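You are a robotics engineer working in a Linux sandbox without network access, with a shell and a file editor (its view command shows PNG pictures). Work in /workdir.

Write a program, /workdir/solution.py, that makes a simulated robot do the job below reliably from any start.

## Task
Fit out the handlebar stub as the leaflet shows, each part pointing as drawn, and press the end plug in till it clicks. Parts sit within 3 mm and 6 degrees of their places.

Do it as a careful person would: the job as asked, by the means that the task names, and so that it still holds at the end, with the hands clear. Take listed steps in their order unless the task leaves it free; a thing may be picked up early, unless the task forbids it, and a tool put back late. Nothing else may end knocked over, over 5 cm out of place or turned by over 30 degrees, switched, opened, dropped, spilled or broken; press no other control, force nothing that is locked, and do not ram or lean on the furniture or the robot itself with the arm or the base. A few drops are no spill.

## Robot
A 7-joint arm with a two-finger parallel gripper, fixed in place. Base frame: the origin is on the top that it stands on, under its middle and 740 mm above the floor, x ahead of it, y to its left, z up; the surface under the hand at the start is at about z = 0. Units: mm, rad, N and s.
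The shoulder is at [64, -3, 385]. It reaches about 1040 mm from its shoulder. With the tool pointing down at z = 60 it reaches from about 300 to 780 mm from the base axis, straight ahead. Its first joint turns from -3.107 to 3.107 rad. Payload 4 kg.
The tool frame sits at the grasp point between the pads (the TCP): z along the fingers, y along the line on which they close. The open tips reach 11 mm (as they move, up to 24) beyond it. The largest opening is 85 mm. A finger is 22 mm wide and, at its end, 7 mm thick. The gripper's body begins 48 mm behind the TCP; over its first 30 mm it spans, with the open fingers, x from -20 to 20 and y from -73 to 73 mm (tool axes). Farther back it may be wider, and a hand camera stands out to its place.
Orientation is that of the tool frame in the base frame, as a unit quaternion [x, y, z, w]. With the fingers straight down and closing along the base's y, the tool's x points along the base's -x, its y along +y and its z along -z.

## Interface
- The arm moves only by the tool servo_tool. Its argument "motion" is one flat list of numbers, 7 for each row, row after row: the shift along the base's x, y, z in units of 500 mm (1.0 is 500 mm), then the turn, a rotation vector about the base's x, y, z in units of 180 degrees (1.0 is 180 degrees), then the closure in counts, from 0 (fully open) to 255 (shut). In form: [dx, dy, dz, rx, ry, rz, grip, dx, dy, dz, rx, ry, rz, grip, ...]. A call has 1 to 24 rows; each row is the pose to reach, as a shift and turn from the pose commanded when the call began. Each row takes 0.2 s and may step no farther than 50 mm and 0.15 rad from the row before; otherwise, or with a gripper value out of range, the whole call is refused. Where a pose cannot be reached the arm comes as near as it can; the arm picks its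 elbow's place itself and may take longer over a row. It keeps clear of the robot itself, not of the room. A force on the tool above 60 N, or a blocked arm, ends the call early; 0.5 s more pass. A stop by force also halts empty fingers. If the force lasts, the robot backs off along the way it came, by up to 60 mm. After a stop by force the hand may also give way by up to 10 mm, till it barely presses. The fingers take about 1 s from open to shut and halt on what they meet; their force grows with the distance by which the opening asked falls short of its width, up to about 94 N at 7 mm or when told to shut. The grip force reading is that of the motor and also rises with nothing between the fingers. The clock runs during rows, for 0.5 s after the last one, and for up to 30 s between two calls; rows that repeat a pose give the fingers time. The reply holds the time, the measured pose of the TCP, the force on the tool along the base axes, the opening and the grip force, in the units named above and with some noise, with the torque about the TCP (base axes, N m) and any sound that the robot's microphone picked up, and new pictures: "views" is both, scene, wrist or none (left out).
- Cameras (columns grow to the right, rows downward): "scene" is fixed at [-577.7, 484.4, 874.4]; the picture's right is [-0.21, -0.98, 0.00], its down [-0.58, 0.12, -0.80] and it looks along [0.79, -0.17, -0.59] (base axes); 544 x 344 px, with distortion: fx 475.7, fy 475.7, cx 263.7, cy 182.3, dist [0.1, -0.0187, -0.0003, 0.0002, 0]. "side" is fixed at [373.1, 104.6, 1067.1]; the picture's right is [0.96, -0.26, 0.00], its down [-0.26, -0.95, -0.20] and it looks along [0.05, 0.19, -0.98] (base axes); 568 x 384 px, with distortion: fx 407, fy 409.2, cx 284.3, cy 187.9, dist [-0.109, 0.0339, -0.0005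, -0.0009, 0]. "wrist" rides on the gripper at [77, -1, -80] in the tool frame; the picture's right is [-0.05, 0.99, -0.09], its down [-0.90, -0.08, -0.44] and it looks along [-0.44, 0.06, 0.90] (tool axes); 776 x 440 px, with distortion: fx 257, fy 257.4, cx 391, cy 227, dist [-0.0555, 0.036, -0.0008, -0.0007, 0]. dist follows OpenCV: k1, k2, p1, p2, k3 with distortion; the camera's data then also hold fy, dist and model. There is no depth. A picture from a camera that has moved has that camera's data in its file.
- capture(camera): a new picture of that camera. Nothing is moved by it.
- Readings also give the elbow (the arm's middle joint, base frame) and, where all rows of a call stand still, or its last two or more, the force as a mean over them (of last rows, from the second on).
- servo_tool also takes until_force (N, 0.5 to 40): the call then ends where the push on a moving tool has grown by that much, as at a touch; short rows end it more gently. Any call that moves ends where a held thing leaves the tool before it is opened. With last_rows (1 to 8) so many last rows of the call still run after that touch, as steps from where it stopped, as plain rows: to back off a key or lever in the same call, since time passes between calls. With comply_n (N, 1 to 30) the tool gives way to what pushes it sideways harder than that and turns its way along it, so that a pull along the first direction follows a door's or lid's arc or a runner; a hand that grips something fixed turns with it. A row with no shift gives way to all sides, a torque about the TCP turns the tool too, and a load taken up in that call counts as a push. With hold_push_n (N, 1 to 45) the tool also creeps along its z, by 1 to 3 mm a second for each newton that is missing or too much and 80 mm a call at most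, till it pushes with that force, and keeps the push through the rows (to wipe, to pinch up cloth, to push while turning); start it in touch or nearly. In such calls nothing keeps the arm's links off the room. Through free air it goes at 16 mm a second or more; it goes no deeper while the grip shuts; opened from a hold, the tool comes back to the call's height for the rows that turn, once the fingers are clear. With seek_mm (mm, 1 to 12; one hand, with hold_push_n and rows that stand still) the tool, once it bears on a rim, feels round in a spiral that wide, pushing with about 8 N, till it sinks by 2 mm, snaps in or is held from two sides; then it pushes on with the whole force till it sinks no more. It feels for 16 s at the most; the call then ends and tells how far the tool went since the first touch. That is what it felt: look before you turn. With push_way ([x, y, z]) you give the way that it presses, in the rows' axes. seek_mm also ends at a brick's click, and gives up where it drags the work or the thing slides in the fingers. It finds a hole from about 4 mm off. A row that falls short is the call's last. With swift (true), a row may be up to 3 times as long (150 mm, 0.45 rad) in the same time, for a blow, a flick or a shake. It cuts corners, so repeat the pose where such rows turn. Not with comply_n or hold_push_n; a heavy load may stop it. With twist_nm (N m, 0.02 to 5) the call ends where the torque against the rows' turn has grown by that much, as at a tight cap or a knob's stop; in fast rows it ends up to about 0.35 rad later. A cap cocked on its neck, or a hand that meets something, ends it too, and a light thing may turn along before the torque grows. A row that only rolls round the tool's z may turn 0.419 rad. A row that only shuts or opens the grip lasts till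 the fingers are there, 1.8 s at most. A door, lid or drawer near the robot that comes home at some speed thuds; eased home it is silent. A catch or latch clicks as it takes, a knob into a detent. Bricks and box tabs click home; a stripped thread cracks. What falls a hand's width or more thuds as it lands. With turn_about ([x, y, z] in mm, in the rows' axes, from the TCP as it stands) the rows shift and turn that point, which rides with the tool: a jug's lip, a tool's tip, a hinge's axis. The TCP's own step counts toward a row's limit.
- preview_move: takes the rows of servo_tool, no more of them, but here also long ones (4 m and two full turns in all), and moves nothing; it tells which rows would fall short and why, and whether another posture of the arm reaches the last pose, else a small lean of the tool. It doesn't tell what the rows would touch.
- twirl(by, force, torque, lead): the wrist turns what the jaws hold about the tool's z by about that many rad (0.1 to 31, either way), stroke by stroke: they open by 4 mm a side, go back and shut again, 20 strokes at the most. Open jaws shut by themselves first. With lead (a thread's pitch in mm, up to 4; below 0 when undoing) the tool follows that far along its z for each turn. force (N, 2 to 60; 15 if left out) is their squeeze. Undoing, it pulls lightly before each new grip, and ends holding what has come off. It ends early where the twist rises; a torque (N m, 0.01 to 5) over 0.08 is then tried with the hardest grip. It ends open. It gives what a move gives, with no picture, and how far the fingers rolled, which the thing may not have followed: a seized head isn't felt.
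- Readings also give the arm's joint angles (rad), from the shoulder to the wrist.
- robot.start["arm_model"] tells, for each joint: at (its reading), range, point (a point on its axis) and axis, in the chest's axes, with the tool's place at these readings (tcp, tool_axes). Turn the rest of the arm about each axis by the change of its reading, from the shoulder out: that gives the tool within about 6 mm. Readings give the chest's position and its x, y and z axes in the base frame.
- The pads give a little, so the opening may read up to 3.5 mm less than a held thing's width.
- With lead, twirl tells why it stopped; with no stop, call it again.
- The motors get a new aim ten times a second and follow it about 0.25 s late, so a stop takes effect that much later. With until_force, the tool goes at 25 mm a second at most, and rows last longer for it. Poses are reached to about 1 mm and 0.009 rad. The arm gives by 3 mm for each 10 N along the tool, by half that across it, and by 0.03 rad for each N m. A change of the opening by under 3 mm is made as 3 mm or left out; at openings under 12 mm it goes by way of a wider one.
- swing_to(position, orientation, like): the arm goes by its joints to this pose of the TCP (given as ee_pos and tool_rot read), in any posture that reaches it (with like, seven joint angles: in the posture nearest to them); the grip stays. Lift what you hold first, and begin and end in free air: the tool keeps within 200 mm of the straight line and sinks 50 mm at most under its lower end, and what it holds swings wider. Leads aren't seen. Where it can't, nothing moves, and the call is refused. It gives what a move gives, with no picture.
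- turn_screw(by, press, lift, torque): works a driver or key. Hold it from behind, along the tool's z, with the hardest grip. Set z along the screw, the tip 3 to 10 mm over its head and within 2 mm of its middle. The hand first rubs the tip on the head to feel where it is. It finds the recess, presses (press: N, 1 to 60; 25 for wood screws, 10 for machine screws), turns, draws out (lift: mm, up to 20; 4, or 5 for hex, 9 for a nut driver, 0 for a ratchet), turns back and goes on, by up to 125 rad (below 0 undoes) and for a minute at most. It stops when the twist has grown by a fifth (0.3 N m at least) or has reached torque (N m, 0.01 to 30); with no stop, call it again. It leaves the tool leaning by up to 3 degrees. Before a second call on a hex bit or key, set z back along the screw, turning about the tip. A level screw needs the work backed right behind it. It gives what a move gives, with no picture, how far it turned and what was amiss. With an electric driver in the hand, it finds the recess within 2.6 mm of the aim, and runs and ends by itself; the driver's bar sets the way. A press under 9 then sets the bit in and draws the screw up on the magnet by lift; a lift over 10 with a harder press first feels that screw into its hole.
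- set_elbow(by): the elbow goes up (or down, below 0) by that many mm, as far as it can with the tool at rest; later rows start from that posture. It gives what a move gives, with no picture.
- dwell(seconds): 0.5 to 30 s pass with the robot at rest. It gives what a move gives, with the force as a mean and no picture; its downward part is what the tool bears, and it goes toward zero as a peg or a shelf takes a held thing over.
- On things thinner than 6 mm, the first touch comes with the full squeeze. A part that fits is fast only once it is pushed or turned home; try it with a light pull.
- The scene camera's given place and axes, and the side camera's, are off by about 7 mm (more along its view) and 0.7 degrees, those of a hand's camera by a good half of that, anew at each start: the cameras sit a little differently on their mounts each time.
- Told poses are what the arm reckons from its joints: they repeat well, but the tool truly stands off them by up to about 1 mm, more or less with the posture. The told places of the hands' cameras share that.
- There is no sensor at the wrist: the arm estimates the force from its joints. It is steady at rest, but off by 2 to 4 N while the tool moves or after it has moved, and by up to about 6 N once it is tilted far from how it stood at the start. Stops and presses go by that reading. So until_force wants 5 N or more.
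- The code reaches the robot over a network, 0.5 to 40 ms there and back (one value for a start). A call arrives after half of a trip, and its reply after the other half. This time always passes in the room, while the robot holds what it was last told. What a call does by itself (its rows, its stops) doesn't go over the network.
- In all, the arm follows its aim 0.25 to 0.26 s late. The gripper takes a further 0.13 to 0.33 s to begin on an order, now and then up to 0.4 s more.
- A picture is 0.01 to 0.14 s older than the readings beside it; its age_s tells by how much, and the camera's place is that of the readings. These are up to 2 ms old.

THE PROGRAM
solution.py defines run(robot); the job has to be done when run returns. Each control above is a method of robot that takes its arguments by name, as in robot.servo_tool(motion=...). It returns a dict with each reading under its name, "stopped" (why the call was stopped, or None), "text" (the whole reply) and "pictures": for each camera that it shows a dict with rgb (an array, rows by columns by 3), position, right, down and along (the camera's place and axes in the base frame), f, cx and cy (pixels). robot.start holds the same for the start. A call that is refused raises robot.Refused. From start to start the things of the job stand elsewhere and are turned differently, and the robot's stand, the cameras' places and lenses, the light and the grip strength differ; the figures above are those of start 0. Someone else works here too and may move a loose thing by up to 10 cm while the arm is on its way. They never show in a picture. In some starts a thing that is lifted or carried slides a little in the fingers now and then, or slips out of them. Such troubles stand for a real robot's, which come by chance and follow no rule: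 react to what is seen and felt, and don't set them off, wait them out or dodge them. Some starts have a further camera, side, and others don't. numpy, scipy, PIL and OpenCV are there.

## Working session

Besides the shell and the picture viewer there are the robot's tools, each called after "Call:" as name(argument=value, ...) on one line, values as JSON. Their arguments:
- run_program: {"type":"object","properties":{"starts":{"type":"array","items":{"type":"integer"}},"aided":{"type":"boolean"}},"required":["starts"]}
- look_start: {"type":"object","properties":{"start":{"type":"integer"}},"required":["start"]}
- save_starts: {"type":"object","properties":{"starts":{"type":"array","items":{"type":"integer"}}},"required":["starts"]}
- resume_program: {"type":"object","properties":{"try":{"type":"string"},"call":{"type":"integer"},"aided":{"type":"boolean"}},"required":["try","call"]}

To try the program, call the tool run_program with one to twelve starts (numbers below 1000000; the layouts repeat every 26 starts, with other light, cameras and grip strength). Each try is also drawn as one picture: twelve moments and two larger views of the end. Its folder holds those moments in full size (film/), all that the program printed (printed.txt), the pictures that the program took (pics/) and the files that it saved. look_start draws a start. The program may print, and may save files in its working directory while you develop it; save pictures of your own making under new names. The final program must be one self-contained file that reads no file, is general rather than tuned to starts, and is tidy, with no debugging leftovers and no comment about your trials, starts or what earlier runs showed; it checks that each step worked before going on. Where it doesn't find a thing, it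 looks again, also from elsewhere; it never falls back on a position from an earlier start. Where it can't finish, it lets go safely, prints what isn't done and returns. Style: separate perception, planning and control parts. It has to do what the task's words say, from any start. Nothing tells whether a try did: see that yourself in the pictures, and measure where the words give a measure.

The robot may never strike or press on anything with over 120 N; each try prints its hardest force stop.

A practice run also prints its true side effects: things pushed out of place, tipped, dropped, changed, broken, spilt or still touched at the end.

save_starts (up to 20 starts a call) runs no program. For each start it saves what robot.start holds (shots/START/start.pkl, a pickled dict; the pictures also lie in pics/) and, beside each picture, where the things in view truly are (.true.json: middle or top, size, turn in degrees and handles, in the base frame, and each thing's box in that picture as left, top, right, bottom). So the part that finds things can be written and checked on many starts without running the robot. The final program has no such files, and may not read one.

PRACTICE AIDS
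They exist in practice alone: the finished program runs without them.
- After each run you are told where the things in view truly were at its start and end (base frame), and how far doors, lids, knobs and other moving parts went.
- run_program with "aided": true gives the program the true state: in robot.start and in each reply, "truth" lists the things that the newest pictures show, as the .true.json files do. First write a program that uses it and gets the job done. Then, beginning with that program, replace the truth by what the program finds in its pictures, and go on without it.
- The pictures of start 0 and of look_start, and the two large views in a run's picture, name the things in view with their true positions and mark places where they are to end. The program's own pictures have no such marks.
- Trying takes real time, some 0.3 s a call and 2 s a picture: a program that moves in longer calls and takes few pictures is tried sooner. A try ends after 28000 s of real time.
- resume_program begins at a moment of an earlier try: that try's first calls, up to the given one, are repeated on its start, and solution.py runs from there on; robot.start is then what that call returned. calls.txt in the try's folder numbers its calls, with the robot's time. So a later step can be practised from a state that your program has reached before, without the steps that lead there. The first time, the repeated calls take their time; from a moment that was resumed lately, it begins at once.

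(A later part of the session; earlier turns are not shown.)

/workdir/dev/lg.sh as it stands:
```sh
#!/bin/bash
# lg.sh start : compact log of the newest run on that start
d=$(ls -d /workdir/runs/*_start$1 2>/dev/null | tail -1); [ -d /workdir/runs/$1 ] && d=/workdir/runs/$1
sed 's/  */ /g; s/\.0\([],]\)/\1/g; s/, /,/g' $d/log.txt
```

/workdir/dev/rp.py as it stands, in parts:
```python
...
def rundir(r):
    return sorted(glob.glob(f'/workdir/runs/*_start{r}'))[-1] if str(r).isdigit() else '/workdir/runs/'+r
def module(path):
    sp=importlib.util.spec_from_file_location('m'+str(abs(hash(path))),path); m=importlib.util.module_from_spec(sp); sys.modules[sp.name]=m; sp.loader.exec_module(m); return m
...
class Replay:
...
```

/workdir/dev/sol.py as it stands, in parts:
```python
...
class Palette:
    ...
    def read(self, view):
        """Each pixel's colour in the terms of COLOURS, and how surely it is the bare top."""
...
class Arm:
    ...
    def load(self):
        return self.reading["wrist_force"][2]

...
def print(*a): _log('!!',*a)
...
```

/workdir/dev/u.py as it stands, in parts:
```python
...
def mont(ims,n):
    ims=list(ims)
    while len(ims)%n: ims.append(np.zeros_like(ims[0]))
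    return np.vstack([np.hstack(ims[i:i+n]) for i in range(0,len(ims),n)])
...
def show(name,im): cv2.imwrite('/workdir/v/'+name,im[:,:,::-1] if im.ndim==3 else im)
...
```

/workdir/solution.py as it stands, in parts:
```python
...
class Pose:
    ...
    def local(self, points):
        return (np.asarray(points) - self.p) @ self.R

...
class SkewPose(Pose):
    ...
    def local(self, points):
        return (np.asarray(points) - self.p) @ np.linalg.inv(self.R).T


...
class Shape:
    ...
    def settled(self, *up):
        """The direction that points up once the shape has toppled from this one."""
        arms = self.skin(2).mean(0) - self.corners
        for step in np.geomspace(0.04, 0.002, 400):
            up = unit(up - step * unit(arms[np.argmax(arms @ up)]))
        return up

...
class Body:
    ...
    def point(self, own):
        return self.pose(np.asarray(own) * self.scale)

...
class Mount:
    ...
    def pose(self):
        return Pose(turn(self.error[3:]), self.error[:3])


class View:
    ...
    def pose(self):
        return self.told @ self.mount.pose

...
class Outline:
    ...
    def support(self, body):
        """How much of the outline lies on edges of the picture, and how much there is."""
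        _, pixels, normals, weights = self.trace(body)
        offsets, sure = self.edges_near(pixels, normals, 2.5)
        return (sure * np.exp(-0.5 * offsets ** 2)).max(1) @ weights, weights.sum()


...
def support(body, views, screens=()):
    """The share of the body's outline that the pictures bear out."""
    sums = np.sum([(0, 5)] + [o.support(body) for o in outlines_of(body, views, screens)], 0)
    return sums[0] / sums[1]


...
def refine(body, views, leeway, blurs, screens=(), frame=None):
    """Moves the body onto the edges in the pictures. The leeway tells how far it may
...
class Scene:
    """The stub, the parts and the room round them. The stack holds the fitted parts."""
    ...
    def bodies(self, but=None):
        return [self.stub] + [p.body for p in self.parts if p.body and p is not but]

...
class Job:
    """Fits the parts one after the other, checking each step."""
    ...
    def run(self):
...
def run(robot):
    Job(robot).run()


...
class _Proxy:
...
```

```bash
cd /workdir; dev/lg.sh 071_start61 | sed -n '339,378p' | cut -c1-200; cat dev/pics.py dev/t62.py
```

```text
PLAN bell SHIFT [[4,-12,13] w52 lean 35 open 70 n2 c-0.34 at [323,81,4] tilt 77] [[4,-12,13] w52 lean -42 open 70 n2 c0.00 at [702,88,-8] tilt 0] 12.1s
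 #256 710s swing -> [322.5,47.9,323.9] F [1,-0,-0] w 85.1 0.0 
 #257 714s swing -> [345.1,75,283.1] F [2,0,-0] w 85.1 0.0 
 #258 715s servo 3r [0,0,0] -> [345.1,75,283.1] F [1,0,-0] w 68.3 0.0 
 #259 716s servo 3r [0,0,-60.7] -> [344.7,75.4,222.7] F [2,1,-0] w 68.3 0.1 
 #260 717s servo 1r [0,0,0] -> [344.5,75.6,222.9] F [1,0,0] w 68.3 0.1 PIC 
 follow lying bell d [0.1,-0.7,-0.1] rot [-0.4,-0.2,0.7] sup 0.47>0.47 | err [-2.6,5,-0.9] yaw 34.1 tilt 77/68
 #261 719s servo 5r [0.1,-0.3,-99.9] -> [343.7,74.9,123] F [0,1,-0] w 68.3 0.1 
 #262 720s servo 1r [0,0,0] -> [344.9,74.5,122.8] F [0,0,0] w 68.3 0.1 PIC 
 follow lying bell d [0.1,-0.4,0.5] rot [-1,0.9,-0.6] sup 0.46>0.49 | err [-2.4,4.4,-0.7] yaw 27.9 tilt 77/68
 #263 724s servo 17r [0.4,-0.3,-59.7] 10 -> [345.2,74.6,63.2] F [1,1,-1] w 68.3 0.1 
 #264 725s servo 1r [0,0,0] -> [345,74.7,63.2] F [1,1,-1] w 68.3 0.1 PIC 
 follow lying bell d [0.2,-0.2,0.6] rot [-4,1.4,-1.1] sup 0.45>0.52 | err [-2.2,4.1,-0.4] yaw 13.2 tilt 75/68
 #265 729s servo 15r [0.5,0.6,-39.6] 10 -> [345.7,75,23.3] F [2,1,-1] w 68.3 0.1 
 #266 730s servo 1r [0,0,0] -> [345.5,75.1,23.3] F [2,1,-1] w 68.3 0.1 PIC 
 follow lying bell d [-0.1,0.2,0] rot [-3.7,0.7,-0.7] sup 0.55>0.62 | err [-2.3,4.3,-0.5] yaw 4.9 tilt 72/68
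 #267 732s servo 3r [0,0,0] -> [345.6,74.9,23.5] F [0,-0,-1] w 44.6 0.2 
 #268 733s servo 3r [0,0,0] -> [345.5,74.9,23.5] F [0,-0,-1] w 40.3 0.0 
 #269 735s servo 3r [0,0,0] -> [345.5,74.9,23.5] F [0,-0,-1] w 68.3 0.1 
 forget bell
!! Step 3,bell: the fingers didn't get hold of it.
 #270 739s servo 19r [0,-0.2,260.7] -> [345.3,74.6,285] F [2,1,-2] w 68.3 0.2 
 #271 741s servo 3r [0,0,0] -> [345.4,74.6,284.3] F [1,0,-1] w 85.1 0.1 
 #272 744s swing -> [323.5,91.4,325.3] F [1,-0,-1] w 85.1 0.1 
 #273 748s swing -> [304.9,105,334.9] F [0,0,-2] w 85.1 0.1 
 #274 751s swing -> [288.8,116.8,321.1] F [0,-1,-1] w 85.1 0.0 
 #275 752s servo 1r [0,0,0] -> [288.7,116.8,320.9] F [0,-1,-1] w 85.1 0.1 PIC 
 #276 755s swing -> [336,131.9,322.4] F [-0,-0,-1] w 85.1 0.0 
 #277 758s swing -> [383.7,143.9,321] F [0,-0,-1] w 85.1 0.0 
 #278 759s servo 1r [0,0,0] -> [383.6,144,321.1] F [0,-0,-0] w 85.1 0.1 PIC 
 #279 762s swing -> [400.3,97,322.1] F [0,-1,-2] w 85.1 0.0 
 #280 764s swing -> [410.8,48.8,320.6] F [0,0,0] w 85.1 0.1 
 #281 765s servo 1r [0,0,0] -> [410.8,48.9,320.7] F [0,0,0] w 85.1 0.1 PIC 
 #282 768s swing -> [364.1,35,322.6] F [-0,-1,-1] w 85.1 0.0 
 #283 771s swing -> [315.9,20.9,321] F [0,-1,-0] w 85.1 0.0 
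 #284 772s servo 1r [0,0,0] -> [315.8,21.1,320.7] F [1,-1,-0] w 85.1 0.0 PIC 
 locate bell [316.4,90.6,5] yaw 133.3 up [0.99,-0.05,0.15] 0.64 0.8s | err [-1.7,4.9,-0.7] yaw 42.3 tilt 82/68
PLAN bell SHIFT [[2,-12,15] w52 lean 20 open 70 n2 c-0.72 at [316,91,5] tilt 82] [[2,-12,15] w52 lean -62 open 70 n2 c0.22 at [665,88,-9] tilt 0] 12.2s
 #285 788s swing -> [318.2,51.4,311.4] F [1,1,0] w 85.1 0.0 
 #286 791s swing -> [335.1,77.7,282.6] F [1,-0,-1] w 85.1 0.0 
"""pics.py run n1 n2 ... : montage of the wrist pictures of these calls (cropped unless FULL)"""
from rp import *
import os
rec=[r for r in pickle.load(open(rundir(sys.argv[1])+'/rec.pkl','rb')) if not isinstance(r[2],str)]
ims=[]
for n in map(int,sys.argv[2:]):
    while 'wrist' not in rec[n][2]['pictures']: n-=1
    im=full(rec[n][2])['pictures']['wrist']['rgb']; im=(255*(im/255.)**float(os.environ.get('G',0.6))).astype(np.uint8)
    im=cv2.resize(im,(582,330)) if os.environ.get('FULL') else cv2.resize(im[130:390,270:530],(440,440),interpolation=cv2.INTER_CUBIC)
    cv2.putText(im,str(n),(4,16),0,0.6,(255,255,0),2); ims.append(im)
show('a.jpg',mont(ims,3 if os.environ.get('FULL') else min(4,len(ims))))
"""t62.py run n... : overlay of the held part before/after follow at these calls"""
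from rp import *
d=rundir(sys.argv[1]); M=module(d+'/solution.py'); rec=pickle.load(open(d+'/rec.pkl','rb')); want=list(map(int,sys.argv[2:]))
P=M._Proxy(Replay(rec,1e9)); job=M.Job(P); ims=[]
g=M.Scene.follow
def f(s,part,views,*a,**k):
    b0=part.body; r=g(s,part,views,*a,**k)
    if P.n in want:
        v=views[0]; S=s.search_for(part,views,False); o=s.bodies(part)
        c=v.project(b0.middle).round().astype(int); x0,y0=c-70; y0=max(0,y0)
        for b in (None,b0,part.body):
            im=cv2.resize((255*(v.rgb[y0:y0+140,x0:x0+140]/255.)**0.6).astype(np.uint8),None,fx=3,fy=3,interpolation=cv2.INTER_CUBIC)
            if b:
                for ol in M.outlines_of(b,views,o):
                    for p in ol.trace(b)[1]: cv2.circle(im,tuple(np.int32((p-(x0,y0)+0.5)*3)),1,(0,255,0),-1)
                    print(P.n,'sup',np.round(ol.support(b),1),'col',round(S.colour_share(b),2),'sight',round(s.sight(part,b,views),2),'in tool',job.arm.pose.local(b.middle).round(1))
            ims.append(im)
        if P.n==max(want): show('a.jpg',mont(ims,3)); raise End
    return r
M.Scene.follow=f
try: job.run()
except End: pass
```

```bash
cd /workdir/dev; python pics.py 071_start61 260 262 264 266 275 278 281 284; python - <<'E'
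import pickle,numpy as np
rec=[r for r in pickle.load(open('/workdir/runs/071_start61/rec.pkl','rb')) if not isinstance(r[2],str)]
for n in (260,266,275,310,340):
    for t in rec[n][2].get('truth',[]):
        if 'bell' in t['name']: print(n,t)
E
```

```text
260 {'name': 'brass bell', 'centre': [343.0, 76.0, 9.0], 'size': [33.0, 52.0, 36.0], 'yaw': 108.0, 'tilt': 68, 'foot_top_z': [-17.0, 36.0]}
266 {'name': 'brass bell', 'centre': [343.0, 76.0, 9.0], 'size': [33.0, 52.0, 36.0], 'yaw': 108.0, 'tilt': 68, 'foot_top_z': [-17.0, 36.0]}
275 {'name': 'brass bell', 'centre': [334.0, 78.0, 9.0], 'size': [33.0, 52.0, 36.0], 'yaw': 91.0, 'tilt': 68, 'foot_top_z': [-17.0, 36.0]}
310 {'name': 'brass bell', 'centre': [327.0, 82.0, 9.0], 'size': [33.0, 52.0, 36.0], 'yaw': 78.0, 'tilt': 68, 'foot_top_z': [-17.0, 36.0]}
340 {'name': 'brass bell', 'centre': [320.0, 90.0, 9.0], 'size': [33.0, 52.0, 36.0], 'yaw': 56.0, 'tilt': 68, 'foot_top_z': [-17.0, 36.0]}
```

View /workdir/v/a.jpg

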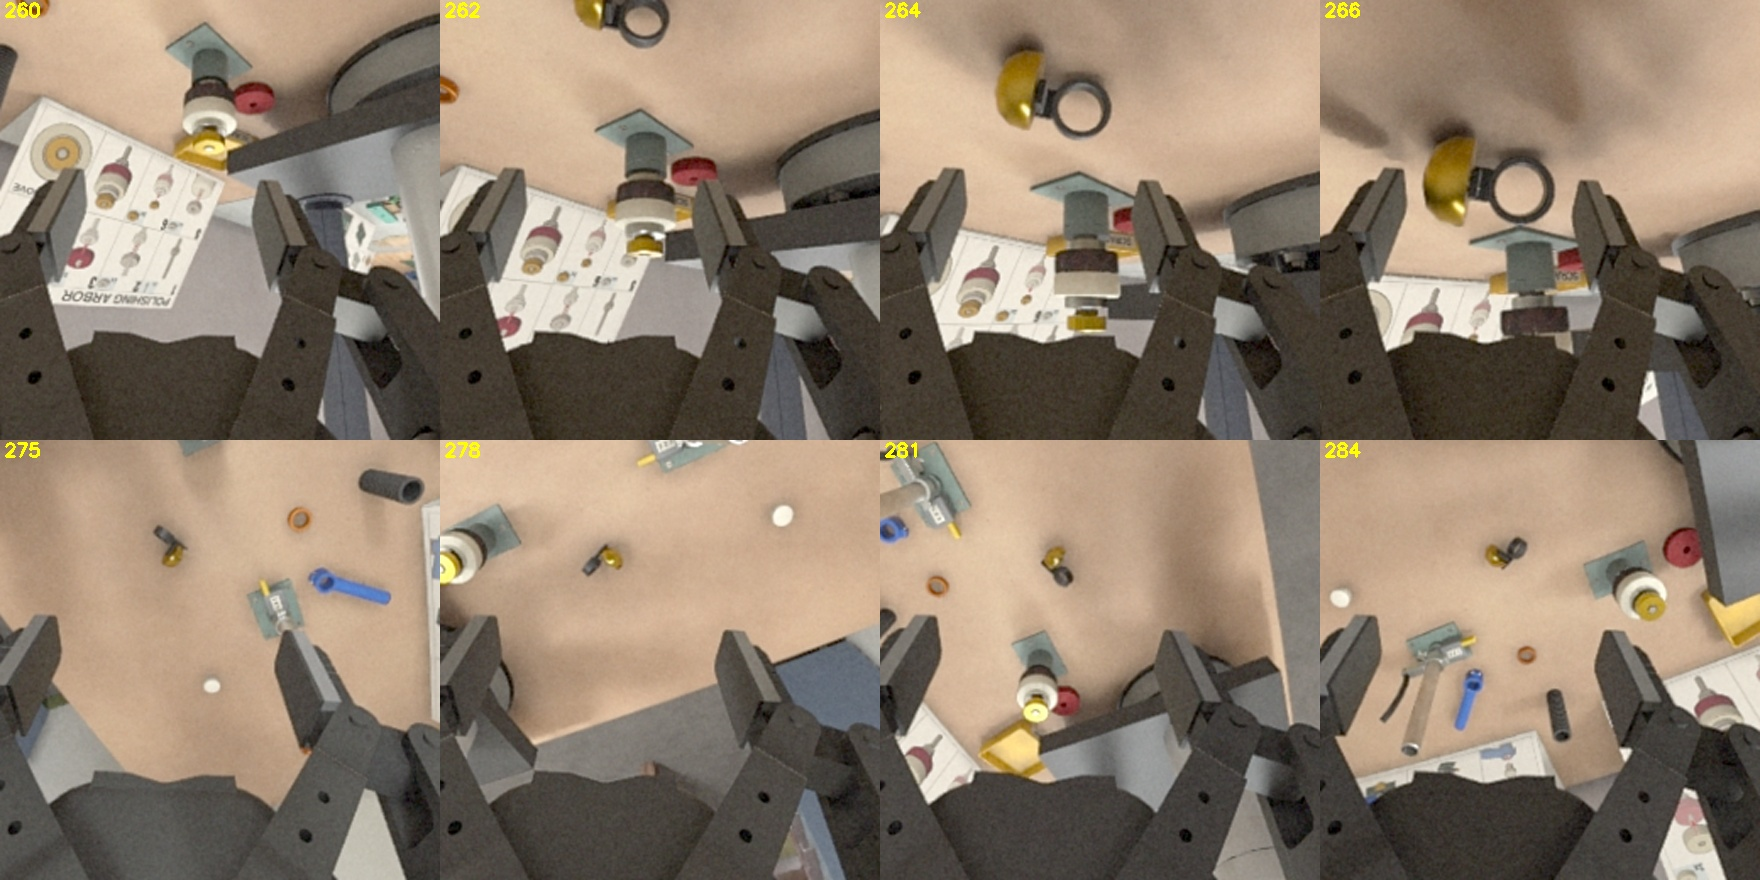

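```bash
cd /workdir/dev; cat rp.py; cat > t70.py <<'E'
from rp import *
d=rundir(sys.argv[1]); M=module(d+'/solution.py'); rec=pickle.load(open(d+'/rec.pkl','rb')); want=list(map(int,sys.argv[2:]))
P=M._Proxy(Replay(rec,1e9)); job=M.Job(P); ims=[]
g=M.Scene.follow
def f(s,part,views,*a,**k):
    r=g(s,part,views,*a,**k)
    if P.n in want:
        vs=[*k.get('earlier',()),*views]; o=s.bodies(part)
        b=M.refine(part.body,vs,(5,5,2,.2,.2,.2),(4,3,2,2,1.5,1,1,0.8),o)
        print(P.n,len(vs),'before',part.body.pose.R[2].round(2),round(M.support(part.body,vs,o),2),'after',b.pose.R[2].round(2),round(M.support(b,vs,o),2),'bottom',round(b.bottom-s.level,1),'settled',part.kind.shape.settled(*b.pose.R[2].round(2)).round(2))
        for x in (part.body,b): print('  in tool',job.arm.pose.local(x.point(np.array([(0,15,6),(0,15,12),(0,-40.8,21.4)]))).round(1).tolist())
        if P.n==max(want): raise End
    return r
M.Scene.follow=f
try: job.run()
except End: pass
E
time python t70.py 071_start61 266 295 324
```

```text
"""offline replay of a recorded try"""
import sys,glob,pickle,importlib.util; sys.path.insert(0,'/workdir/dev')
import numpy as np, cv2
from u import mont,show
def rundir(r):
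    return sorted(glob.glob(f'/workdir/runs/*_start{r}'))[-1] if str(r).isdigit() else '/workdir/runs/'+r
def module(path):
    sp=importlib.util.spec_from_file_location('m'+str(abs(hash(path))),path); m=importlib.util.module_from_spec(sp); sys.modules[sp.name]=m; sp.loader.exec_module(m); return m
def full(r):
    r=dict(r); r['pictures']={k:dict(p,rgb=cv2.imdecode(p['rgb'],1)) for k,p in r['pictures'].items()}; return r
class End(BaseException): pass
class Replay:
    class Refused(Exception): pass
    def __init__(s,rec,upto): s.rec=rec; s.i=0; s.upto=upto; s.start=full(rec[0][2])
    def __getattr__(s,name):
        def f(**k):
            s.i+=1
            if s.i>s.upto or s.i>=len(s.rec): raise End
            n,kk,r=s.rec[s.i]; assert n==name,(s.i,n,name)
            if isinstance(r,str): raise s.Refused(r)
            return full(r)
        return f
def replay(r,upto=1e9,new=False):
    d=rundir(r); M=module('/workdir/dev/sol.py' if new else d+'/solution.py'); rec=pickle.load(open(d+'/rec.pkl','rb'))
    job=M.Job(M._Proxy(Replay(rec,upto)))
    try: job.run()
    except End: pass
    return M,job
def cached(M,s):
    D=pickle.load(open(f'/tmp/sc{s}.pkl','rb')); job=M.Job(type('R',(),{'start':D['start']})); B=lambda sh,a:M.Body(sh,M.Pose(*a[:2]),a[2])
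    sc=job.scene=M.Scene.__new__(M.Scene); sc.stub=B(M.STUB,D['stub']); sc.parts=[M.Part(k,B(k.shape,a)) for k,a in zip(M.LEAFLET_ORDER,D['parts'])]; sc.stack=[]; sc.lost_at=[]
    sc.relief=M.Relief(D['foot']); sc.relief.free=D['free']; job.hand=M.Hand(M.Pose(*D['cam'])); return job
266 4 before [0.95 0.1  0.3 ] 0.58 after [0.92 0.15 0.36] 0.61 bottom 0.9 settled [0.88 0.2  0.44]
  in tool [[-2.5, 25.7, 22.2], [1.1, 25.7, 17.9], [7.9, -25.6, 11.6]]
  in tool [[-3.1, 25.7, 22.0], [0.2, 25.7, 17.6], [8.3, -25.6, 12.8]]
295 4 before [0.96 0.07 0.28] 0.53 after [0.91 0.16 0.38] 0.6 bottom 1.1 settled [0.77 0.26 0.58]
  in tool [[-8.0, 25.8, 19.6], [-3.4, 25.8, 16.7], [5.1, -25.5, 12.8]]
  in tool [[-9.0, 25.8, 18.8], [-4.6, 25.8, 15.4], [5.7, -25.4, 14.9]]
real	6m45.130s
user	6m36.405s
sys	0m2.859s
```

```bash
cd /workdir; cat > dev/gs.py <<'E'
"""outcomes of grip mounts over the logged runs"""
import glob,re,sys,os
lo=int(sys.argv[1]) if len(sys.argv)>1 else 50
for d in sorted(glob.glob('/workdir/runs/*_start*')):
    n=int(os.path.basename(d)[:3])
    if n<lo or not os.path.exists(d+'/log.txt'): continue
    L=open(d+'/log.txt').read().split('\n'); sc=next((re.search(r'\] ([\d.]+) top',l)[1] for l in L if l.startswith('scene')),'?')
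    out=[]
    for i,l in enumerate(L):
        if l.startswith('PLAN rubber grip stub'):
            m=re.search(r'w\d+ lean (-?\d+)',l); kind='W'+m[1] if m else 'A'
            res=[]
            for k in L[i+1:]:
                if k.startswith('PLAN') : break
                if k.startswith('!!'): res.append(' '.join(k.split(': ')[-1].split()[1:3]))
            out.append(kind+':'+('+'.join(res) or 'ok'))
    if out: print(os.path.basename(d),sc,' | '.join(out)[:230])
E
python dev/gs.py 52
```

```text
052_start23 1.005 W45:didn't go+slipped out
052_start29 1.07 W45:ok
052_start31 1.018 W45:ok
057_start29 1.068 W45:slipped out | A:ok
057_start30 0.99 W45:slid in+slipped out
057_start32 1.055 W45:ok
057_start33 1.025 W45:ok
058_start28 1.041 W45:ok
058_start32 1.055 W45:ok
058_start34 1.015 W45:ok
058_start35 0.92 W45:doesn't stay | A:slipped out | A:ok
059_start36 0.99 W45:slipped out | A:ok
059_start37 0.957 W45:doesn't stay | A:ok
059_start38 1.076 W45:ok
059_start39 0.997 W45:ok
060_start40 0.932 W45:doesn't stay | A:ok
060_start41 0.973 W45:ok
060_start42 0.964 W45:ok
060_start43 0.912 W45:doesn't stay | A:ok
061_start44 0.967 W45:ok
061_start45 1.062 W45:ok
061_start46 0.973 W45:ok
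061_start47 1.064 W45:ok
062_start49 1.006 W45:ok
062_start50 1.066 W45:ok
062_start51 0.965 W45:didn't go+stuck on | W45:didn't go+slipped out
063_start52 0.951 W45:doesn't stay | A:didn't go | W45:doesn't stay | A:ok
063_start53 1.021 W45:ok
063_start54 1.037 W45:slipped out | A:slipped out | A:slipped out | A:isn't in+slipped out | A:slipped out | A:slipped out | W45:slipped out
063_start55 1.071 W45:ok
066_start24 1.054 A:air10.5/9.4/F6 e2.3/2.2/F2 | A:things aren't | A:air8.1/5.6/F3 e2.3/1.4/F0 | A:air8.1/5.7/F4 e3.1/1.4/F1 | A:air11.3/10.4/F4 e3.1/1.3/F-0 | A:air10.5/9.4/F4 e2.7/1.5/F1
066_start26 0.948 A:air8.7/11.1/F6 e2.1/1.9/F1 | A:air7.6/9.2/F4 e1.3/0.6/F1 | A:it slipped | A:air9.1/12.0/F6 e2.5/2.8/F1 | A:it slipped | A:it slipped | A:it slipped | A:it slipped | A:it slid+air8.0/7.8/F1 e2.1/1.4/F1 | A:air7.6/7.9/F5 e1.7/1.8/
066_start54 1.038 A:air10.1/7.4/F5 e3.1/1.3/F1 | A:air9.8/6.7/F4 e2.2/0.9/F1+it slipped | A:the arm+it isn't+it slid | A:air10.1/6.7/F4 e3.9/1.5/F1+it slipped | A:air9.8/7.5/F3 e3.1/1.2/F-1 | A:air9.8/7.7/F4 e1.7/0.5/F-0
066_start9 0.913 A:air9.1/8.2/F4 e2.3/1.2/F-0 | A:air8.7/9.4/F6 e1.9/1.5/F0 | A:air7.5/6.5/F4 e3.5/2.2/F0 | A:air9.1/9.6/F7 e2.3/1.8/F0 | A:air9.1/8.6/F6 e1.9/2.2/F0+it slipped
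067_start48 0.943 W45:doesn't stay | A:on.py", line
067_start54 1.038 W45:slipped out
067_start56 1.001 W45:ok
067_start57 1.017 W45:ok
068_start48 0.945 W45:doesn't stay | A:ok
068_start54 1.038 W45:stuck on+slipped out
068_start58 1.048 W45:ok
068_start59 1.022 W45:ok
071_start61 0.922 W45:doesn't stay | A:aren't where | A:slipped out | A:ok
071_start62 1.0 W45:ok
071_start66 0.932 W45:doesn't stay | A:didn't go | W45:doesn't stay | A:ok
```

```bash
cd /workdir; cat dev/x_ease.py dev/x_wall3.py; ls runs | sed -n '1,400p' | cut -d_ -f1 | uniq -c | tail -24 | tr '\n' ' '
```

```text
COUNT=5
LEAFLET_ORDER=(GRIP,SHIFTER,LEVER,BELL,RING,RING,BAR_END,PLUG)
object.__setattr__(GRIP,'slides',tuple((a+52,b) for a,b in GRIP.slides))
wall_grasps=grasps_of
def _only(self):
    self.survey(); sc=self.scene; arm=self.arm; n=[0]; T=[]
    def state(tag):
        W=self.hold.grasp.width
        T.append(f"{tag}{W-arm.opening:.1f}/{arm.reading['grip_force']:.1f}/F{arm.load:.0f}")
    def lower():
        T.append('ON'); self.hold.offers=0; self.withdraw(); raise Setback('next')
    self.lower=lower
    def hook(o,name,pre=None):
        g=getattr(o,name)
        def f(*a):
            if pre: n[0]+=1; state(pre)
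            try: return g(*a)
            finally: state(name[0])
        setattr(o,name,f)
    hook(arm,'ease','air'); hook(arm,'wring')
    for _ in range(26):
        try:
            if n[0]>=COUNT and not self.hold or sc.stack: break
            self.step(1)
        except Impasse as e:
            print(e); n[0]+=2
        except Setback as e:
            print(*T,e); _print(*T,str(e)[:18]); T.clear()
    self.recover()
Job.run=_only

# (lean, chord, asked opening)
MODES=((40,15,0),(25,10,0))
LEAFLET_ORDER=(GRIP,SHIFTER,LEVER,BELL,RING,RING,BAR_END,PLUG)
object.__setattr__(GRIP,'slides',((100,0),))
object.__setattr__(GRIP,'soft',False)
_n=[0]
_go=grasps_of
def grasps_of(kind,scale):
    if kind is not GRIP: return _go(kind,scale)
    lean,chord,roll=MODES[min(_n[0],len(MODES)-1)]; chord*=scale
    inner=np.sqrt((BORE*scale)**2-chord**2/4); outer=15.5*scale; l=lean*DEG
    return [Grasp(pinching_pose(c,outer-inner,chord*abs(np.sin(l))*np.cos(l),yaw,l).turned(turn(heading(yaw)*side*roll*DEG),c),outer-inner,0,('wall',lean,side)) for side in (-1,1) for yaw in ALL_YAWS for c in [96*scale*Z+side*(inner+outer)/2*heading(yaw+90*DEG)]]
_cl=Planner.clearance
def _clear(self,poses,opening,body,carried=None):
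    r=_cl(self,poses,opening,body,carried)
    return r+2.5 if body.shape is GRIP.shape and opening<20 else r
Planner.clearance=_clear
def _only(self):
    self.survey(); sc=self.scene; arm=self.arm; part=sc.parts[0]
    def state():
        t=[t for t in arm.reading.get('truth',[]) if 'grip' in t['name']]
        s=f"w{arm.opening}/{arm.reading['grip_force']:.0f}/F{arm.load:.0f}"
        if t: t=t[0]; s+=f"/c{_r(arm.pose.local(t['centre']))}/t{min(t['tilt'],180-t['tilt'])}/yaw{wrap(t['yaw']*DEG-bearing(arm.pose.R[:,1]))/DEG:.0f}".replace(' ','')
        return s
    for i,m in enumerate(MODES):
        _n[0]=i
        try:
            self.look_for([part]); pl=self.planner()
            way=cheapest(pl.picking(part,g) for g in grasps_of(GRIP,sc.stub.scale))
            if not way or way.blockers: print('TRY',m,'no way'); continue
            self.approach(part,way)
            arm.spread(0); v=arm.look(); b=part.body; y=arm.pose.R[:,1]
            flat=replace(b,shape=GRIP.shape.flattened(b.pose.R.T@y,0.5),pose=b.pose.shifted(0.5*y*(y@(arm.pose.p-b.pose.p))))
            sp=[support(refine(x,[v],(2,2,1,0.03,0.03,0),(4,2,1),sc.bodies(part)),[v],sc.bodies(part)) for x in (b,flat)]
            print('TRY',m,round(way.grasp.width,1),state(),_r(sp,2),'ROUND' if sp[0]>sp[1]+0.25 else 'flat')
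            arm.spread(way.opening); self.withdraw()
        except Setback as e:
            print(e); self.recover()
Job.run=_only
      4 046       4 047       4 048       4 049       4 050       4 051       4 052       1 055       3 056       4 057       4 058       4 059       4 060       4 061       4 062       4 063       1 064       2 065       4 066       4 067       4 068       4 069       4 070       4 071 
```

```bash
cd /workdir; ls runs/069_start61 runs/069_start61/pics | head -30; cut -c1-150 runs/069_start61/printed.txt; wc runs/069_start61/calls.txt; sed -n '300,310p' runs/069_start61/calls.txt | cut -c1-300
```

```text
runs/069_start61:
calls.txt
film
film.png
pics
printed.txt
solution.py

runs/069_start61/pics:
000_scene.json
000_scene.png
000_side.json
000_side.png
000_wrist.json
000_wrist.png
009_wrist.json
009_wrist.png
013_wrist.json
013_wrist.png
018_wrist.json
018_wrist.png
021_wrist.json
021_wrist.png
024_wrist.json
024_wrist.png
026_wrist.json
026_wrist.png
029_wrist.json
029_wrist.png
031_wrist.json
Step 5, rubber grip: it doesn't stay round when it is taken by its wall.
Step 5, rubber grip: it didn't go onto the tube.
Step 5, rubber grip: it doesn't stay round when it is taken by its wall.
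Step 5, rubber grip: it slipped out of the fingers.
Step 5, rubber grip: it slipped out of the fingers.
Step 5, rubber grip: it slipped out of the fingers.
Step 5, rubber grip: it slipped out of the fingers.
Step 5, rubber grip: it slipped out of the fingers.
Step 5, rubber grip: it didn't go onto the tube.
Step 5, rubber grip: it doesn't stay round when it is taken by its wall.
Step 5, rubber grip: it slipped out of the fingers.
Step 5, rubber grip: it isn't in the fingers as it was taken.
Step 5, rubber grip: it didn't go onto the tube.
Step 5, rubber grip: it doesn't stay round when it is taken by its wall.
Step 5, rubber grip: it didn't go onto the tube.
Step 5, rubber grip: it slipped out of the fingers.
Step 5, rubber grip: it doesn't stay round when it is taken by its wall.
Step 5, rubber grip: it isn't in the fingers as it was taken.
Step 5, rubber grip: it slid in the fingers.
Step 5, rubber grip: it isn't in the fingers as it was taken.
Step 5, rubber grip: it slid in the fingers.
Step 5, rubber grip: it isn't in the fingers as it was taken.
Step 5, rubber grip: it slipped out of the fingers.
Step 5, rubber grip: it isn't in the fingers as it was taken.
Step 5, rubber grip: it didn't go onto the tube.
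Step 5, rubber grip: it doesn't stay round when it is taken by its wall.
Step 5, rubber grip: it didn't go onto the tube.
Step 5, rubber grip: it doesn't stay round when it is taken by its wall.
Step 5, rubber grip: it isn't in the fingers as it was taken.
Step 5, rubber grip: it slipped out of the fingers.
Step 5, rubber grip: it didn't go onto the tube.
Step 5, rubber grip: it doesn't stay round when it is taken by its wall.
Stopped: too many tries failed.
Not done: the rubber grip isn't fitted; the lock ring isn't fitted; the bar end isn't fitted; the end plug isn't fitted.
 1460  5840 34229 runs/069_start61/calls.txt
300 732.5 s servo_tool
301 734.1 s servo_tool
302 736.2 s servo_tool
303 739.8 s swing_to
304 743.4 s swing_to
305 747.0 s swing_to
306 747.7 s servo_tool
307 750.5 s swing_to
308 753.2 s swing_to
309 755.9 s swing_to
310 756.7 s servo_tool
```

```bash
cd /workdir; dev/lg.sh 071_start66 | awk '/PLAN rubber grip stub \[\(\(/{c++} c==1' | sed -n '12,62p' | cut -c1-170
```

```text
 #302 831s servo 16r [-0.2,0.1,-60] 10 -> [517.6,179.5,118.2] F [1,-0,-1] w 46.8 0.2 
 #303 832s servo 1r [0,0,0] -> [517.4,179.5,118.3] F [0,-0,-1] w 46.8 0.1 PIC 
 follow top rubber grip d [-0.1,-0.1,-0.1] rot [-0,0,-0] sup 0.71>0.72 | err [0.1,-0.3,-0.4] yaw 0.0 tilt 0/0
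 #304 835s servo 11r [-0.1,-0.1,-40.1] 10 -> [517.2,179.7,78.8] F [2,-1,0] w 46.8 0.1 
 #305 835s servo 1r [0,0,0] -> [517.2,179.6,78.7] F [3,-0,0] w 46.8 0.1 PIC 
 follow top rubber grip d [0.1,-0.1,-0.2] rot [-0,0,-0] sup 0.68>0.69 | err [0.1,-0.4,-0.6] yaw 0.0 tilt 0/0
 #306 838s servo 3r [0,0,0] -> [517.4,179.6,78.9] F [0,2,-1] w 31.2 1.1 stopped in row 3: the held thing left the tool; the commanded pose is now the measured one 
 #307 839s servo 3r [0,0,0] -> [517.4,179.7,79] F [0,1,-1] w 25.6 5.6 
 route (26,[293,293,293,293,293,293,293,293,293,293]) 0.0s
 #308 844s servo 24r [-10.1,6.5,214] -> [507.5,187,292.6] F [2,-1,-0] w 25.6 6.2 
 #309 850s servo 24r [-29.4,19.5,0] -> [477.7,205.5,292.6] F [1,-0,0] w 25.6 6.1 
 #310 854s servo 18r [-22,14.6,0] -> [456.1,220.3,292.7] F [1,-0,-0] w 25.6 6.0 
 #311 854s servo 1r [0,0,-0.5] -> [456.1,220.2,292.6] F [1,-0,-0] w 25.6 6.1 
 #312 855s servo 1r [0,0,0] -> [456.1,220.2,292.6] F [1,-0,-0] w 25.6 5.8 PIC 
 follow pushed rubber grip d [0.1,-0,-0.1] rot [0,0.1,0] sup 0.66>0.67 | err [-0.9,0.3,-0.9] yaw 0.0 tilt 0/0
 tube [-0.04,0.07,0]
 #313 856s servo 2r [0,0.1,-16.5] -> [455.9,219.9,275.4] F [0,0,1] w 25.6 5.9 
 #314 857s servo 1r [0,0,0] -> [455.8,219.8,275.7] F [0,0,1] w 25.6 5.8 PIC 
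 follow pushed rubber grip d [-0,-0.1,-0.1] rot [0,0.1,-0] sup 0.63>0.65 | err [-0.2,-0.1,-0.7] yaw 0.0 tilt 0/0
 tube [0,0,0]
 #315 858s servo 1r [0.2,-0.1,-1.1] -> [455.6,219.9,274.6] F [1,-1,-0] w 25.6 6.1 
 rim 270.7 end [456.1,220.2,147.6]
 #316 860s servo 7r [0,0,-5] 9 -> [456.6,220.6,271] F [1,2,2] w 25.6 5.7 
 #317 861s servo 3r [0,0,0] -> [456.5,220.5,270.8] F [1,2,2] w 25.6 5.8 
 #318 864s servo 8r [0,0,-2.5] -> [456.4,219.5,266.9] F [0,0,-0] w 25.6 5.7 
 #319 866s servo 8r [0,0,-2.5] -> [455.7,220.2,264.4] F [2,1,-0] w 25.6 5.7 
 #320 868s servo 8r [0,0,-2.5] -> [456.5,220.1,261.9] F [1,-0,-0] w 25.6 6.1 
 #321 870s servo 8r [0,0,-2.5] -> [456.2,220,259.6] F [1,0,1] w 25.6 5.6 
 #322 870s servo 1r [0,0,0] -> [455.9,220.3,259.6] F [1,-0,2] w 25.6 5.8 PIC 
 follow pushed rubber grip d [0.2,0,-10.8] rot [0.2,0.2,-0] sup 0.23>0.63 | err [-0.2,0.1,-1] yaw 0.0 tilt 0/1
!! Step 5,rubber grip: it didn't go onto the tube.
 #323 873s servo 6r [-0.2,0.1,81] -> [455.8,220.6,341] F [2,1,-1] w 25.6 5.8 
 set_down [((0,0,82),0,0,0) open 47 n2 c0.20 at [558,106,-10] tilt 0]
 #324 880s swing -> [509.8,169.4,336] F [0,1,-1] w 25.6 5.9 
 #325 883s swing -> [558.1,106.4,329.4] F [0,0,-0] w 25.6 5.9 
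 #326 884s servo 1r [0,0,0] -> [557.9,106.4,329.6] F [0,0,-0] w 25.6 5.4 PIC 
 follow pushed rubber grip d [-0.1,0.1,0] rot [-0,-0.1,-0] sup 0.47>0.48 | err [0.2,0.2,-1] yaw 0.0 tilt 0/1
 #327 886s servo 9r [-0.1,-0,-212.1] -> [557.8,106.7,117.9] F [2,0,-0] w 25.6 5.5 
 #328 889s servo 12r [0,0,-47] 10 -> [557.5,106.8,70.9] F [2,0,-0] w 25.6 5.9 
 #329 892s servo 10r [0,0,-4] 6 -> [557.9,106.3,67.9] F [0,-1,1] w 25.6 6.2 
 #330 893s servo 3r [0,0,0] -> [558.2,106.3,66.7] F [1,-0,-0] w 46.4 0.1 
 #331 898s servo 19r [0.5,-0.1,263.1] -> [558.1,106,330.3] F [1,1,-0] w 46.4 0.0 
STRAIGHTEN bell
PLAN bell stub [((0,-25,21.4),30,270,0) open 42 n3 c0.50 at [456,220,39] tilt 0] [((0,-25,21.4),30,270,0) open 42 n3 c0.50 at [456,220,39] tilt 0] 0.3s
 #332 901s swing -> [511.4,120.4,340.6] F [2,-2,-1] w 46.4 0.0 
 #333 904s swing -> [475.8,134.3,329.3] F [2,0,-1] w 46.4 0.0 
 #334 907s swing -> [451.8,139.2,288.1] F [2,-0,-1] w 46.4 0.1 
 #335 909s servo 3r [0,0,0] -> [451.8,139.2,288.1] F [2,-0,-1] w 41.5 0.1 
 #336 910s servo 4r [0,0,-13.6] 10 -> [452,139.3,275] F [2,-0,1] w 41.5 0.1 
 #337 911s servo 1r [0,0,0] -> [452.1,139.3,275.3] F [2,-0,1] w 41.5 0.1 PIC 
 follow stub bell d [0,-0,-0] rot [0,0,0.5] sup 0.43>0.43 off -0.0 -4.8 merit 0.53 | err [0,-0.1,-2.8] yaw 1.8 tilt 0/3
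```

```bash
cd /workdir; cat > dev/ga.py <<'E'
"""readings during across-mounts of the grip"""
import glob,re,sys,os
lo=int(sys.argv[1]); hi=int(sys.argv[2]) if len(sys.argv)>2 else 999
for d in sorted(glob.glob('/workdir/runs/*_start*')):
    n=int(os.path.basename(d)[:3])
    if not lo<=n<=hi or not os.path.exists(d+'/log.txt'): continue
    L=open(d+'/log.txt').read().split('\n'); sc=next((float(re.search(r'\] ([\d.]+) top',l)[1]) for l in L if l.startswith('scene')),0); W=31*sc
    across=False
    for i,l in enumerate(L):
        if l.startswith('PLAN'): across=l.startswith('PLAN rubber grip stub [((')
        if across and l.strip().startswith('rim'):
            rim=float(l.split()[1]); out=[]
            for k in L[i+1:i+14]:
                if k.startswith('!!'): out.append(k[-25:]); break
                m=re.search(r'-> \[.*?, .*?, (.*?)\] F \[.*, (.*?)\] w (\S+) (\S+)',k)
                if m and len(out)<7: out.append(f"{rim-float(m[1]):.0f}:{W-float(m[3]):.1f}/{m[4]}/{float(m[2]):.0f}")
            print(os.path.basename(d)[:3]+'_'+d.split('start')[1],sc,' '.join(out))
E
python dev/ga.py 58
```

```text
058_35 0.92 1:3.0/3.0/3 3:0.4/14.1/1 6:0.7/13.8/1 11:0.7/14.2/2 11:0.7/13.7/2 106:0.7/14.2/1 119:0.7/14.3/1
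059_36 0.99 1:0.6/11.5/3 3:0.3/15.9/1 10:0.3/16.2/1 9:0.3/16.0/1 104:0.3/15.4/2 128:0.3/15.9/3 128:-9.0/0.0/3
059_37 0.957 1:3.0/5.6/2 4:0.9/22.0/1 6:0.9/21.7/2 11:0.9/21.2/2 11:0.9/22.2/2 22:0.9/22.1/0 28:0.9/21.5/-0
060_40 0.932 0:2.9/2.8/1 3:2.9/2.9/0 6:3.3/3.1/1 8:1.0/11.6/-1 11:1.0/11.5/-0 17:1.0/10.3/1 16:1.0/11.7/1
060_43 0.912 -2:4.7/8.5/3 3:0.8/21.4/-0 6:0.8/21.5/0 12:0.8/21.1/0 11:0.8/21.3/1 106:0.8/21.4/-0 118:0.8/21.2/-1
063_52 0.951 0:5.0/2.6/3 3:5.0/2.3/3 6:5.0/2.4/2 8:5.0/2.1/4 11:5.0/2.5/2 11:5.0/3.1/2  didn't go onto the tube.
063_52 0.951 0:3.7/1.8/1 4:1.6/10.4/1 7:-0.1/28.7/1 12:-0.1/28.8/0 12:-0.1/28.7/0 28:-0.1/28.7/0 30:-0.1/27.9/-0
066_24 1.054 -1:10.5/9.4/6 -1:2.3/2.2/2 4:2.3/1.8/-0 6:2.7/0.4/1 8:2.3/1.8/1 11:2.7/1.3/1 11:2.7/1.4/1 e fingers as it was taken
066_24 1.054 0:8.1/5.6/3 1:2.3/1.4/0 4:1.9/1.7/3 6:1.9/1.4/0 8:1.9/1.4/1 11:1.9/1.5/1 11:1.9/2.1/0 t didn't go onto the tube
066_24 1.054 -0:8.1/5.7/4 1:3.1/1.4/1 4:3.1/1.5/1 6:3.1/1.0/1 8:3.1/1.8/2 11:3.1/1.6/0 11:3.1/1.7/1 t didn't go onto the tube
066_24 1.054 -1:11.3/10.4/4 -1:3.1/1.3/-0 4:3.1/1.2/0 6:3.1/2.0/1 9:3.1/2.1/2 11:3.1/0.9/0 11:3.1/2.0/0 t didn't go onto the tube
066_24 1.054 -1:10.5/9.4/4 -1:2.7/1.5/1 4:2.7/1.7/2 6:2.3/2.4/2 9:2.3/2.7/2 10:2.3/2.0/2 11:2.3/2.0/1 t didn't go onto the tube
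066_26 0.948 -1:8.7/11.1/6 1:2.1/1.9/1 4:2.1/2.3/2 6:0.9/13.7/0 9:0.9/13.5/4 14:0.9/13.8/4 14:0.9/12.8/4 7/F0 w0.9/13.5/F4 ON next
066_26 0.948 -0:7.6/9.2/4 2:1.3/0.6/1 4:1.3/1.4/2 10:-0.2/9.3/4 10:-0.2/10.3/3 -70:-0.2/11.5/2 .6/F1 w1.3/1.4/F2 ON next
066_26 0.948 -0:9.1/12.0/6 1:2.5/2.8/1 4:3.3/2.3/3 7:0.9/13.9/3 9:0.9/13.5/3 14:0.9/13.7/2 14:0.9/13.5/2 9/F3 w0.9/13.5/F3 ON next
066_26 0.948 1:8.0/7.8/1 1:2.1/1.4/1 4:0.9/8.9/2 6:0.5/9.3/1 9:0.5/10.7/6 9:0.5/10.7/6 -70:0.5/10.2/1 .9/F2 w0.5/9.3/F1 ON next
066_26 0.948 -0:7.6/7.9/5 1:1.7/1.8/2 3:1.3/4.6/2 6:0.5/9.1/1 9:0.5/9.1/7 9:0.5/9.2/7 e fingers as it was taken
066_54 1.038 -1:10.1/7.4/5 1:3.1/1.3/1 3:3.4/0.9/0 6:3.4/0.4/-0 9:3.1/1.7/-1 11:3.4/1.5/0 12:3.4/1.5/0 t didn't go onto the tube
066_54 1.038 -1:9.8/6.7/4 1:2.2/0.9/1 4:2.2/1.0/1 6:1.7/1.8/0 9:1.7/1.0/1 11:1.4/10.4/0 11:1.4/10.0/0 he hand didn't come clear
066_54 1.038 -1:10.1/6.7/4 1:3.9/1.5/1 4:3.9/2.5/-0 6:3.9/1.1/-0 9:4.2/1.0/0 11:3.9/1.6/-1 11:3.9/2.4/-1 t didn't go onto the tube
066_54 1.038 -1:9.8/7.5/3 1:3.1/1.2/-1 3:3.1/1.0/1 6:3.1/1.6/0 9:2.5/1.7/-1 11:2.5/1.5/-0 11:3.1/1.5/-0 t didn't go onto the tube
066_54 1.038 -0:9.8/7.7/4 2:1.7/0.5/-0 4:1.7/1.2/0 6:1.7/1.6/-1 9:1.7/2.0/-1 12:1.7/1.1/-1 12:1.7/0.7/-1 t didn't go onto the tube
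066_9 0.913 -1:9.1/8.2/4 -1:2.3/1.2/-0 3:0.4/10.5/-1 6:0.4/10.9/-0 12:0.4/11.0/0 12:0.4/10.6/0 -70:0.4/10.7/0 F-1 w0.4/10.9/F-0 ON next
066_9 0.913 -2:8.7/9.4/6 -2:1.9/1.5/0 3:0.0/12.2/1 6:-0.6/13.2/0 12:-0.6/12.4/0 12:-0.6/13.1/0 -70:-0.6/13.2/0 /F1 w-0.6/13.2/F0 ON next
066_9 0.913 -2:7.5/6.5/4 -2:3.5/2.2/0 3:3.5/1.9/0 6:1.1/13.7/1 8:0.7/18.5/-0 14:0.7/18.3/0 14:0.7/18.1/0 /F1 w0.7/18.5/F-0 ON next
066_9 0.913 -2:9.1/9.5/7 -0:9.1/9.6/7 -0:2.3/1.8/0 7:0.4/11.2/-1 9:0.4/11.1/1 14:0.7/10.7/1 14:0.7/11.7/1 /F-1 w0.4/11.1/F1 ON next
066_9 0.913 -2:9.1/8.6/6 -2:1.9/2.2/0 3:0.4/10.5/0 6:0.4/10.4/1 12:0.4/10.1/1 11:0.4/10.1/1 -70:0.4/10.4/0 5/F0 w0.4/10.4/F1 ON next
068_48 0.945 0:2.9/5.2/2 0:2.9/4.8/2 3:1.0/9.0/-1 6:1.0/9.1/-1 12:1.0/9.3/-1 12:1.0/9.6/-1 106:1.0/8.9/0
071_61 0.922 -0:6.5/7.9/2 1:2.9/0.0/-1 ipped out of the fingers.
071_61 0.922 -0:7.2/8.5/1 1:2.2/1.0/-2 4:1.9/1.7/-2 6:1.9/1.7/-2 8:0.9/7.3/-1 11:0.9/9.5/-2 16:0.9/9.8/-1
071_66 0.932 -0:3.3/5.7/2 -0:3.3/5.8/2 4:3.3/5.7/-0 6:3.3/5.7/-0 9:3.3/6.1/-0 11:3.3/5.6/1 11:3.3/5.8/2  didn't go onto the tube.
071_66 0.932 -1:4.9/12.6/5 -1:1.8/2.5/1 3:0.8/4.8/-1 6:0.8/5.3/-0 11:0.8/5.3/1 11:0.8/5.2/1 105:0.8/5.2/-1
```

```bash
cd /workdir; python - <<'E'
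import glob,json,numpy as np
fs=sorted(glob.glob('runs/069_start61/pics/*_wrist.json'),key=lambda f:int(f.split('/')[-1].split('_')[0]))
print(len(fs)); print(open(fs[5]).read()[:600])
print([ (int(f.split('/')[-1].split('_')[0])) for f in fs][-60:])
E
```

```text
346
{"position": [404.1, 387.7, 415.9], "right": [0.8864, 0.462, 0.0306], "down": [0.4242, -0.8368, 0.3461], "along": [0.1855, -0.2938, -0.9377], "f": 193.6, "cx": 383.0, "cy": 221.2, "fy": 194.3, "dist": [-0.0682, 0.0075, -0.0008, 0.0003, 0], "model": "radial", "age_s": 0.08}
[1276, 1280, 1282, 1284, 1286, 1294, 1296, 1304, 1310, 1320, 1322, 1324, 1326, 1329, 1337, 1339, 1341, 1343, 1350, 1352, 1360, 1365, 1375, 1377, 1379, 1381, 1383, 1390, 1392, 1394, 1397, 1403, 1405, 1413, 1419, 1430, 1434, 1437, 1443, 1446, 1449, 1452, 1458, 1460, 1462, 1464, 1472, 1484, 1486, 1488, 1490, 1498, 1500, 1508, 1513, 1523, 1525, 1527, 1529, 1532]
```

```bash
cd /workdir/dev; python - <<'E'
import glob,json,numpy as np,cv2
from u import mont,show
R='/workdir/runs/069_start61/pics/'
ns=sorted(int(f.split('/')[-1].split('_')[0]) for f in glob.glob(R+'*_wrist.json'))
P={n:np.array(json.load(open(R+f'{n:03d}_wrist.json'))['position']) for n in ns}
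hits=[(a,b) for a,b in zip(ns,ns[1:]) if b-a in(8,9) and np.hypot(*(P[a]-P[b])[:2])<4 and 10<P[a][2]-P[b][2]<22]
print([(a,b,(P[b]-P[a]).round(1).tolist()) for a,b in hits])
ims=[]
for a,b in hits[:6]:
    for n in(a,b):
        im=cv2.imread(R+f'{n:03d}_wrist.png')[...,::-1]; im=(255*(im/255.)**0.55).astype(np.uint8)
        im=cv2.resize(im[170:290,335:435],None,fx=3,fy=3,interpolation=cv2.INTER_CUBIC); cv2.putText(im,str(n),(4,16),0,0.6,(255,255,0),2); ims.append(im)
show('a.jpg',mont(ims,6))
E
```

```text
[(282, 290, [-0.2, -0.8, -16.6]), (680, 688, [0.1, -0.5, -16.3]), (886, 894, [1.1, 0.1, -18.7]), (936, 944, [-0.1, 0.2, -16.9]), (1070, 1078, [0.3, 0.2, -15.7]), (1110, 1118, [0.1, 0.3, -15.8]), (1150, 1158, [0.0, -0.2, -15.5]), (1245, 1254, [0.9, 0.6, -16.7]), (1296, 1304, [0.3, -0.6, -16.0]), (1352, 1360, [0.7, 0.6, -15.9]), (1405, 1413, [0.1, 1.0, -16.1]), (1500, 1508, [1.0, 0.4, -16.4])]
```

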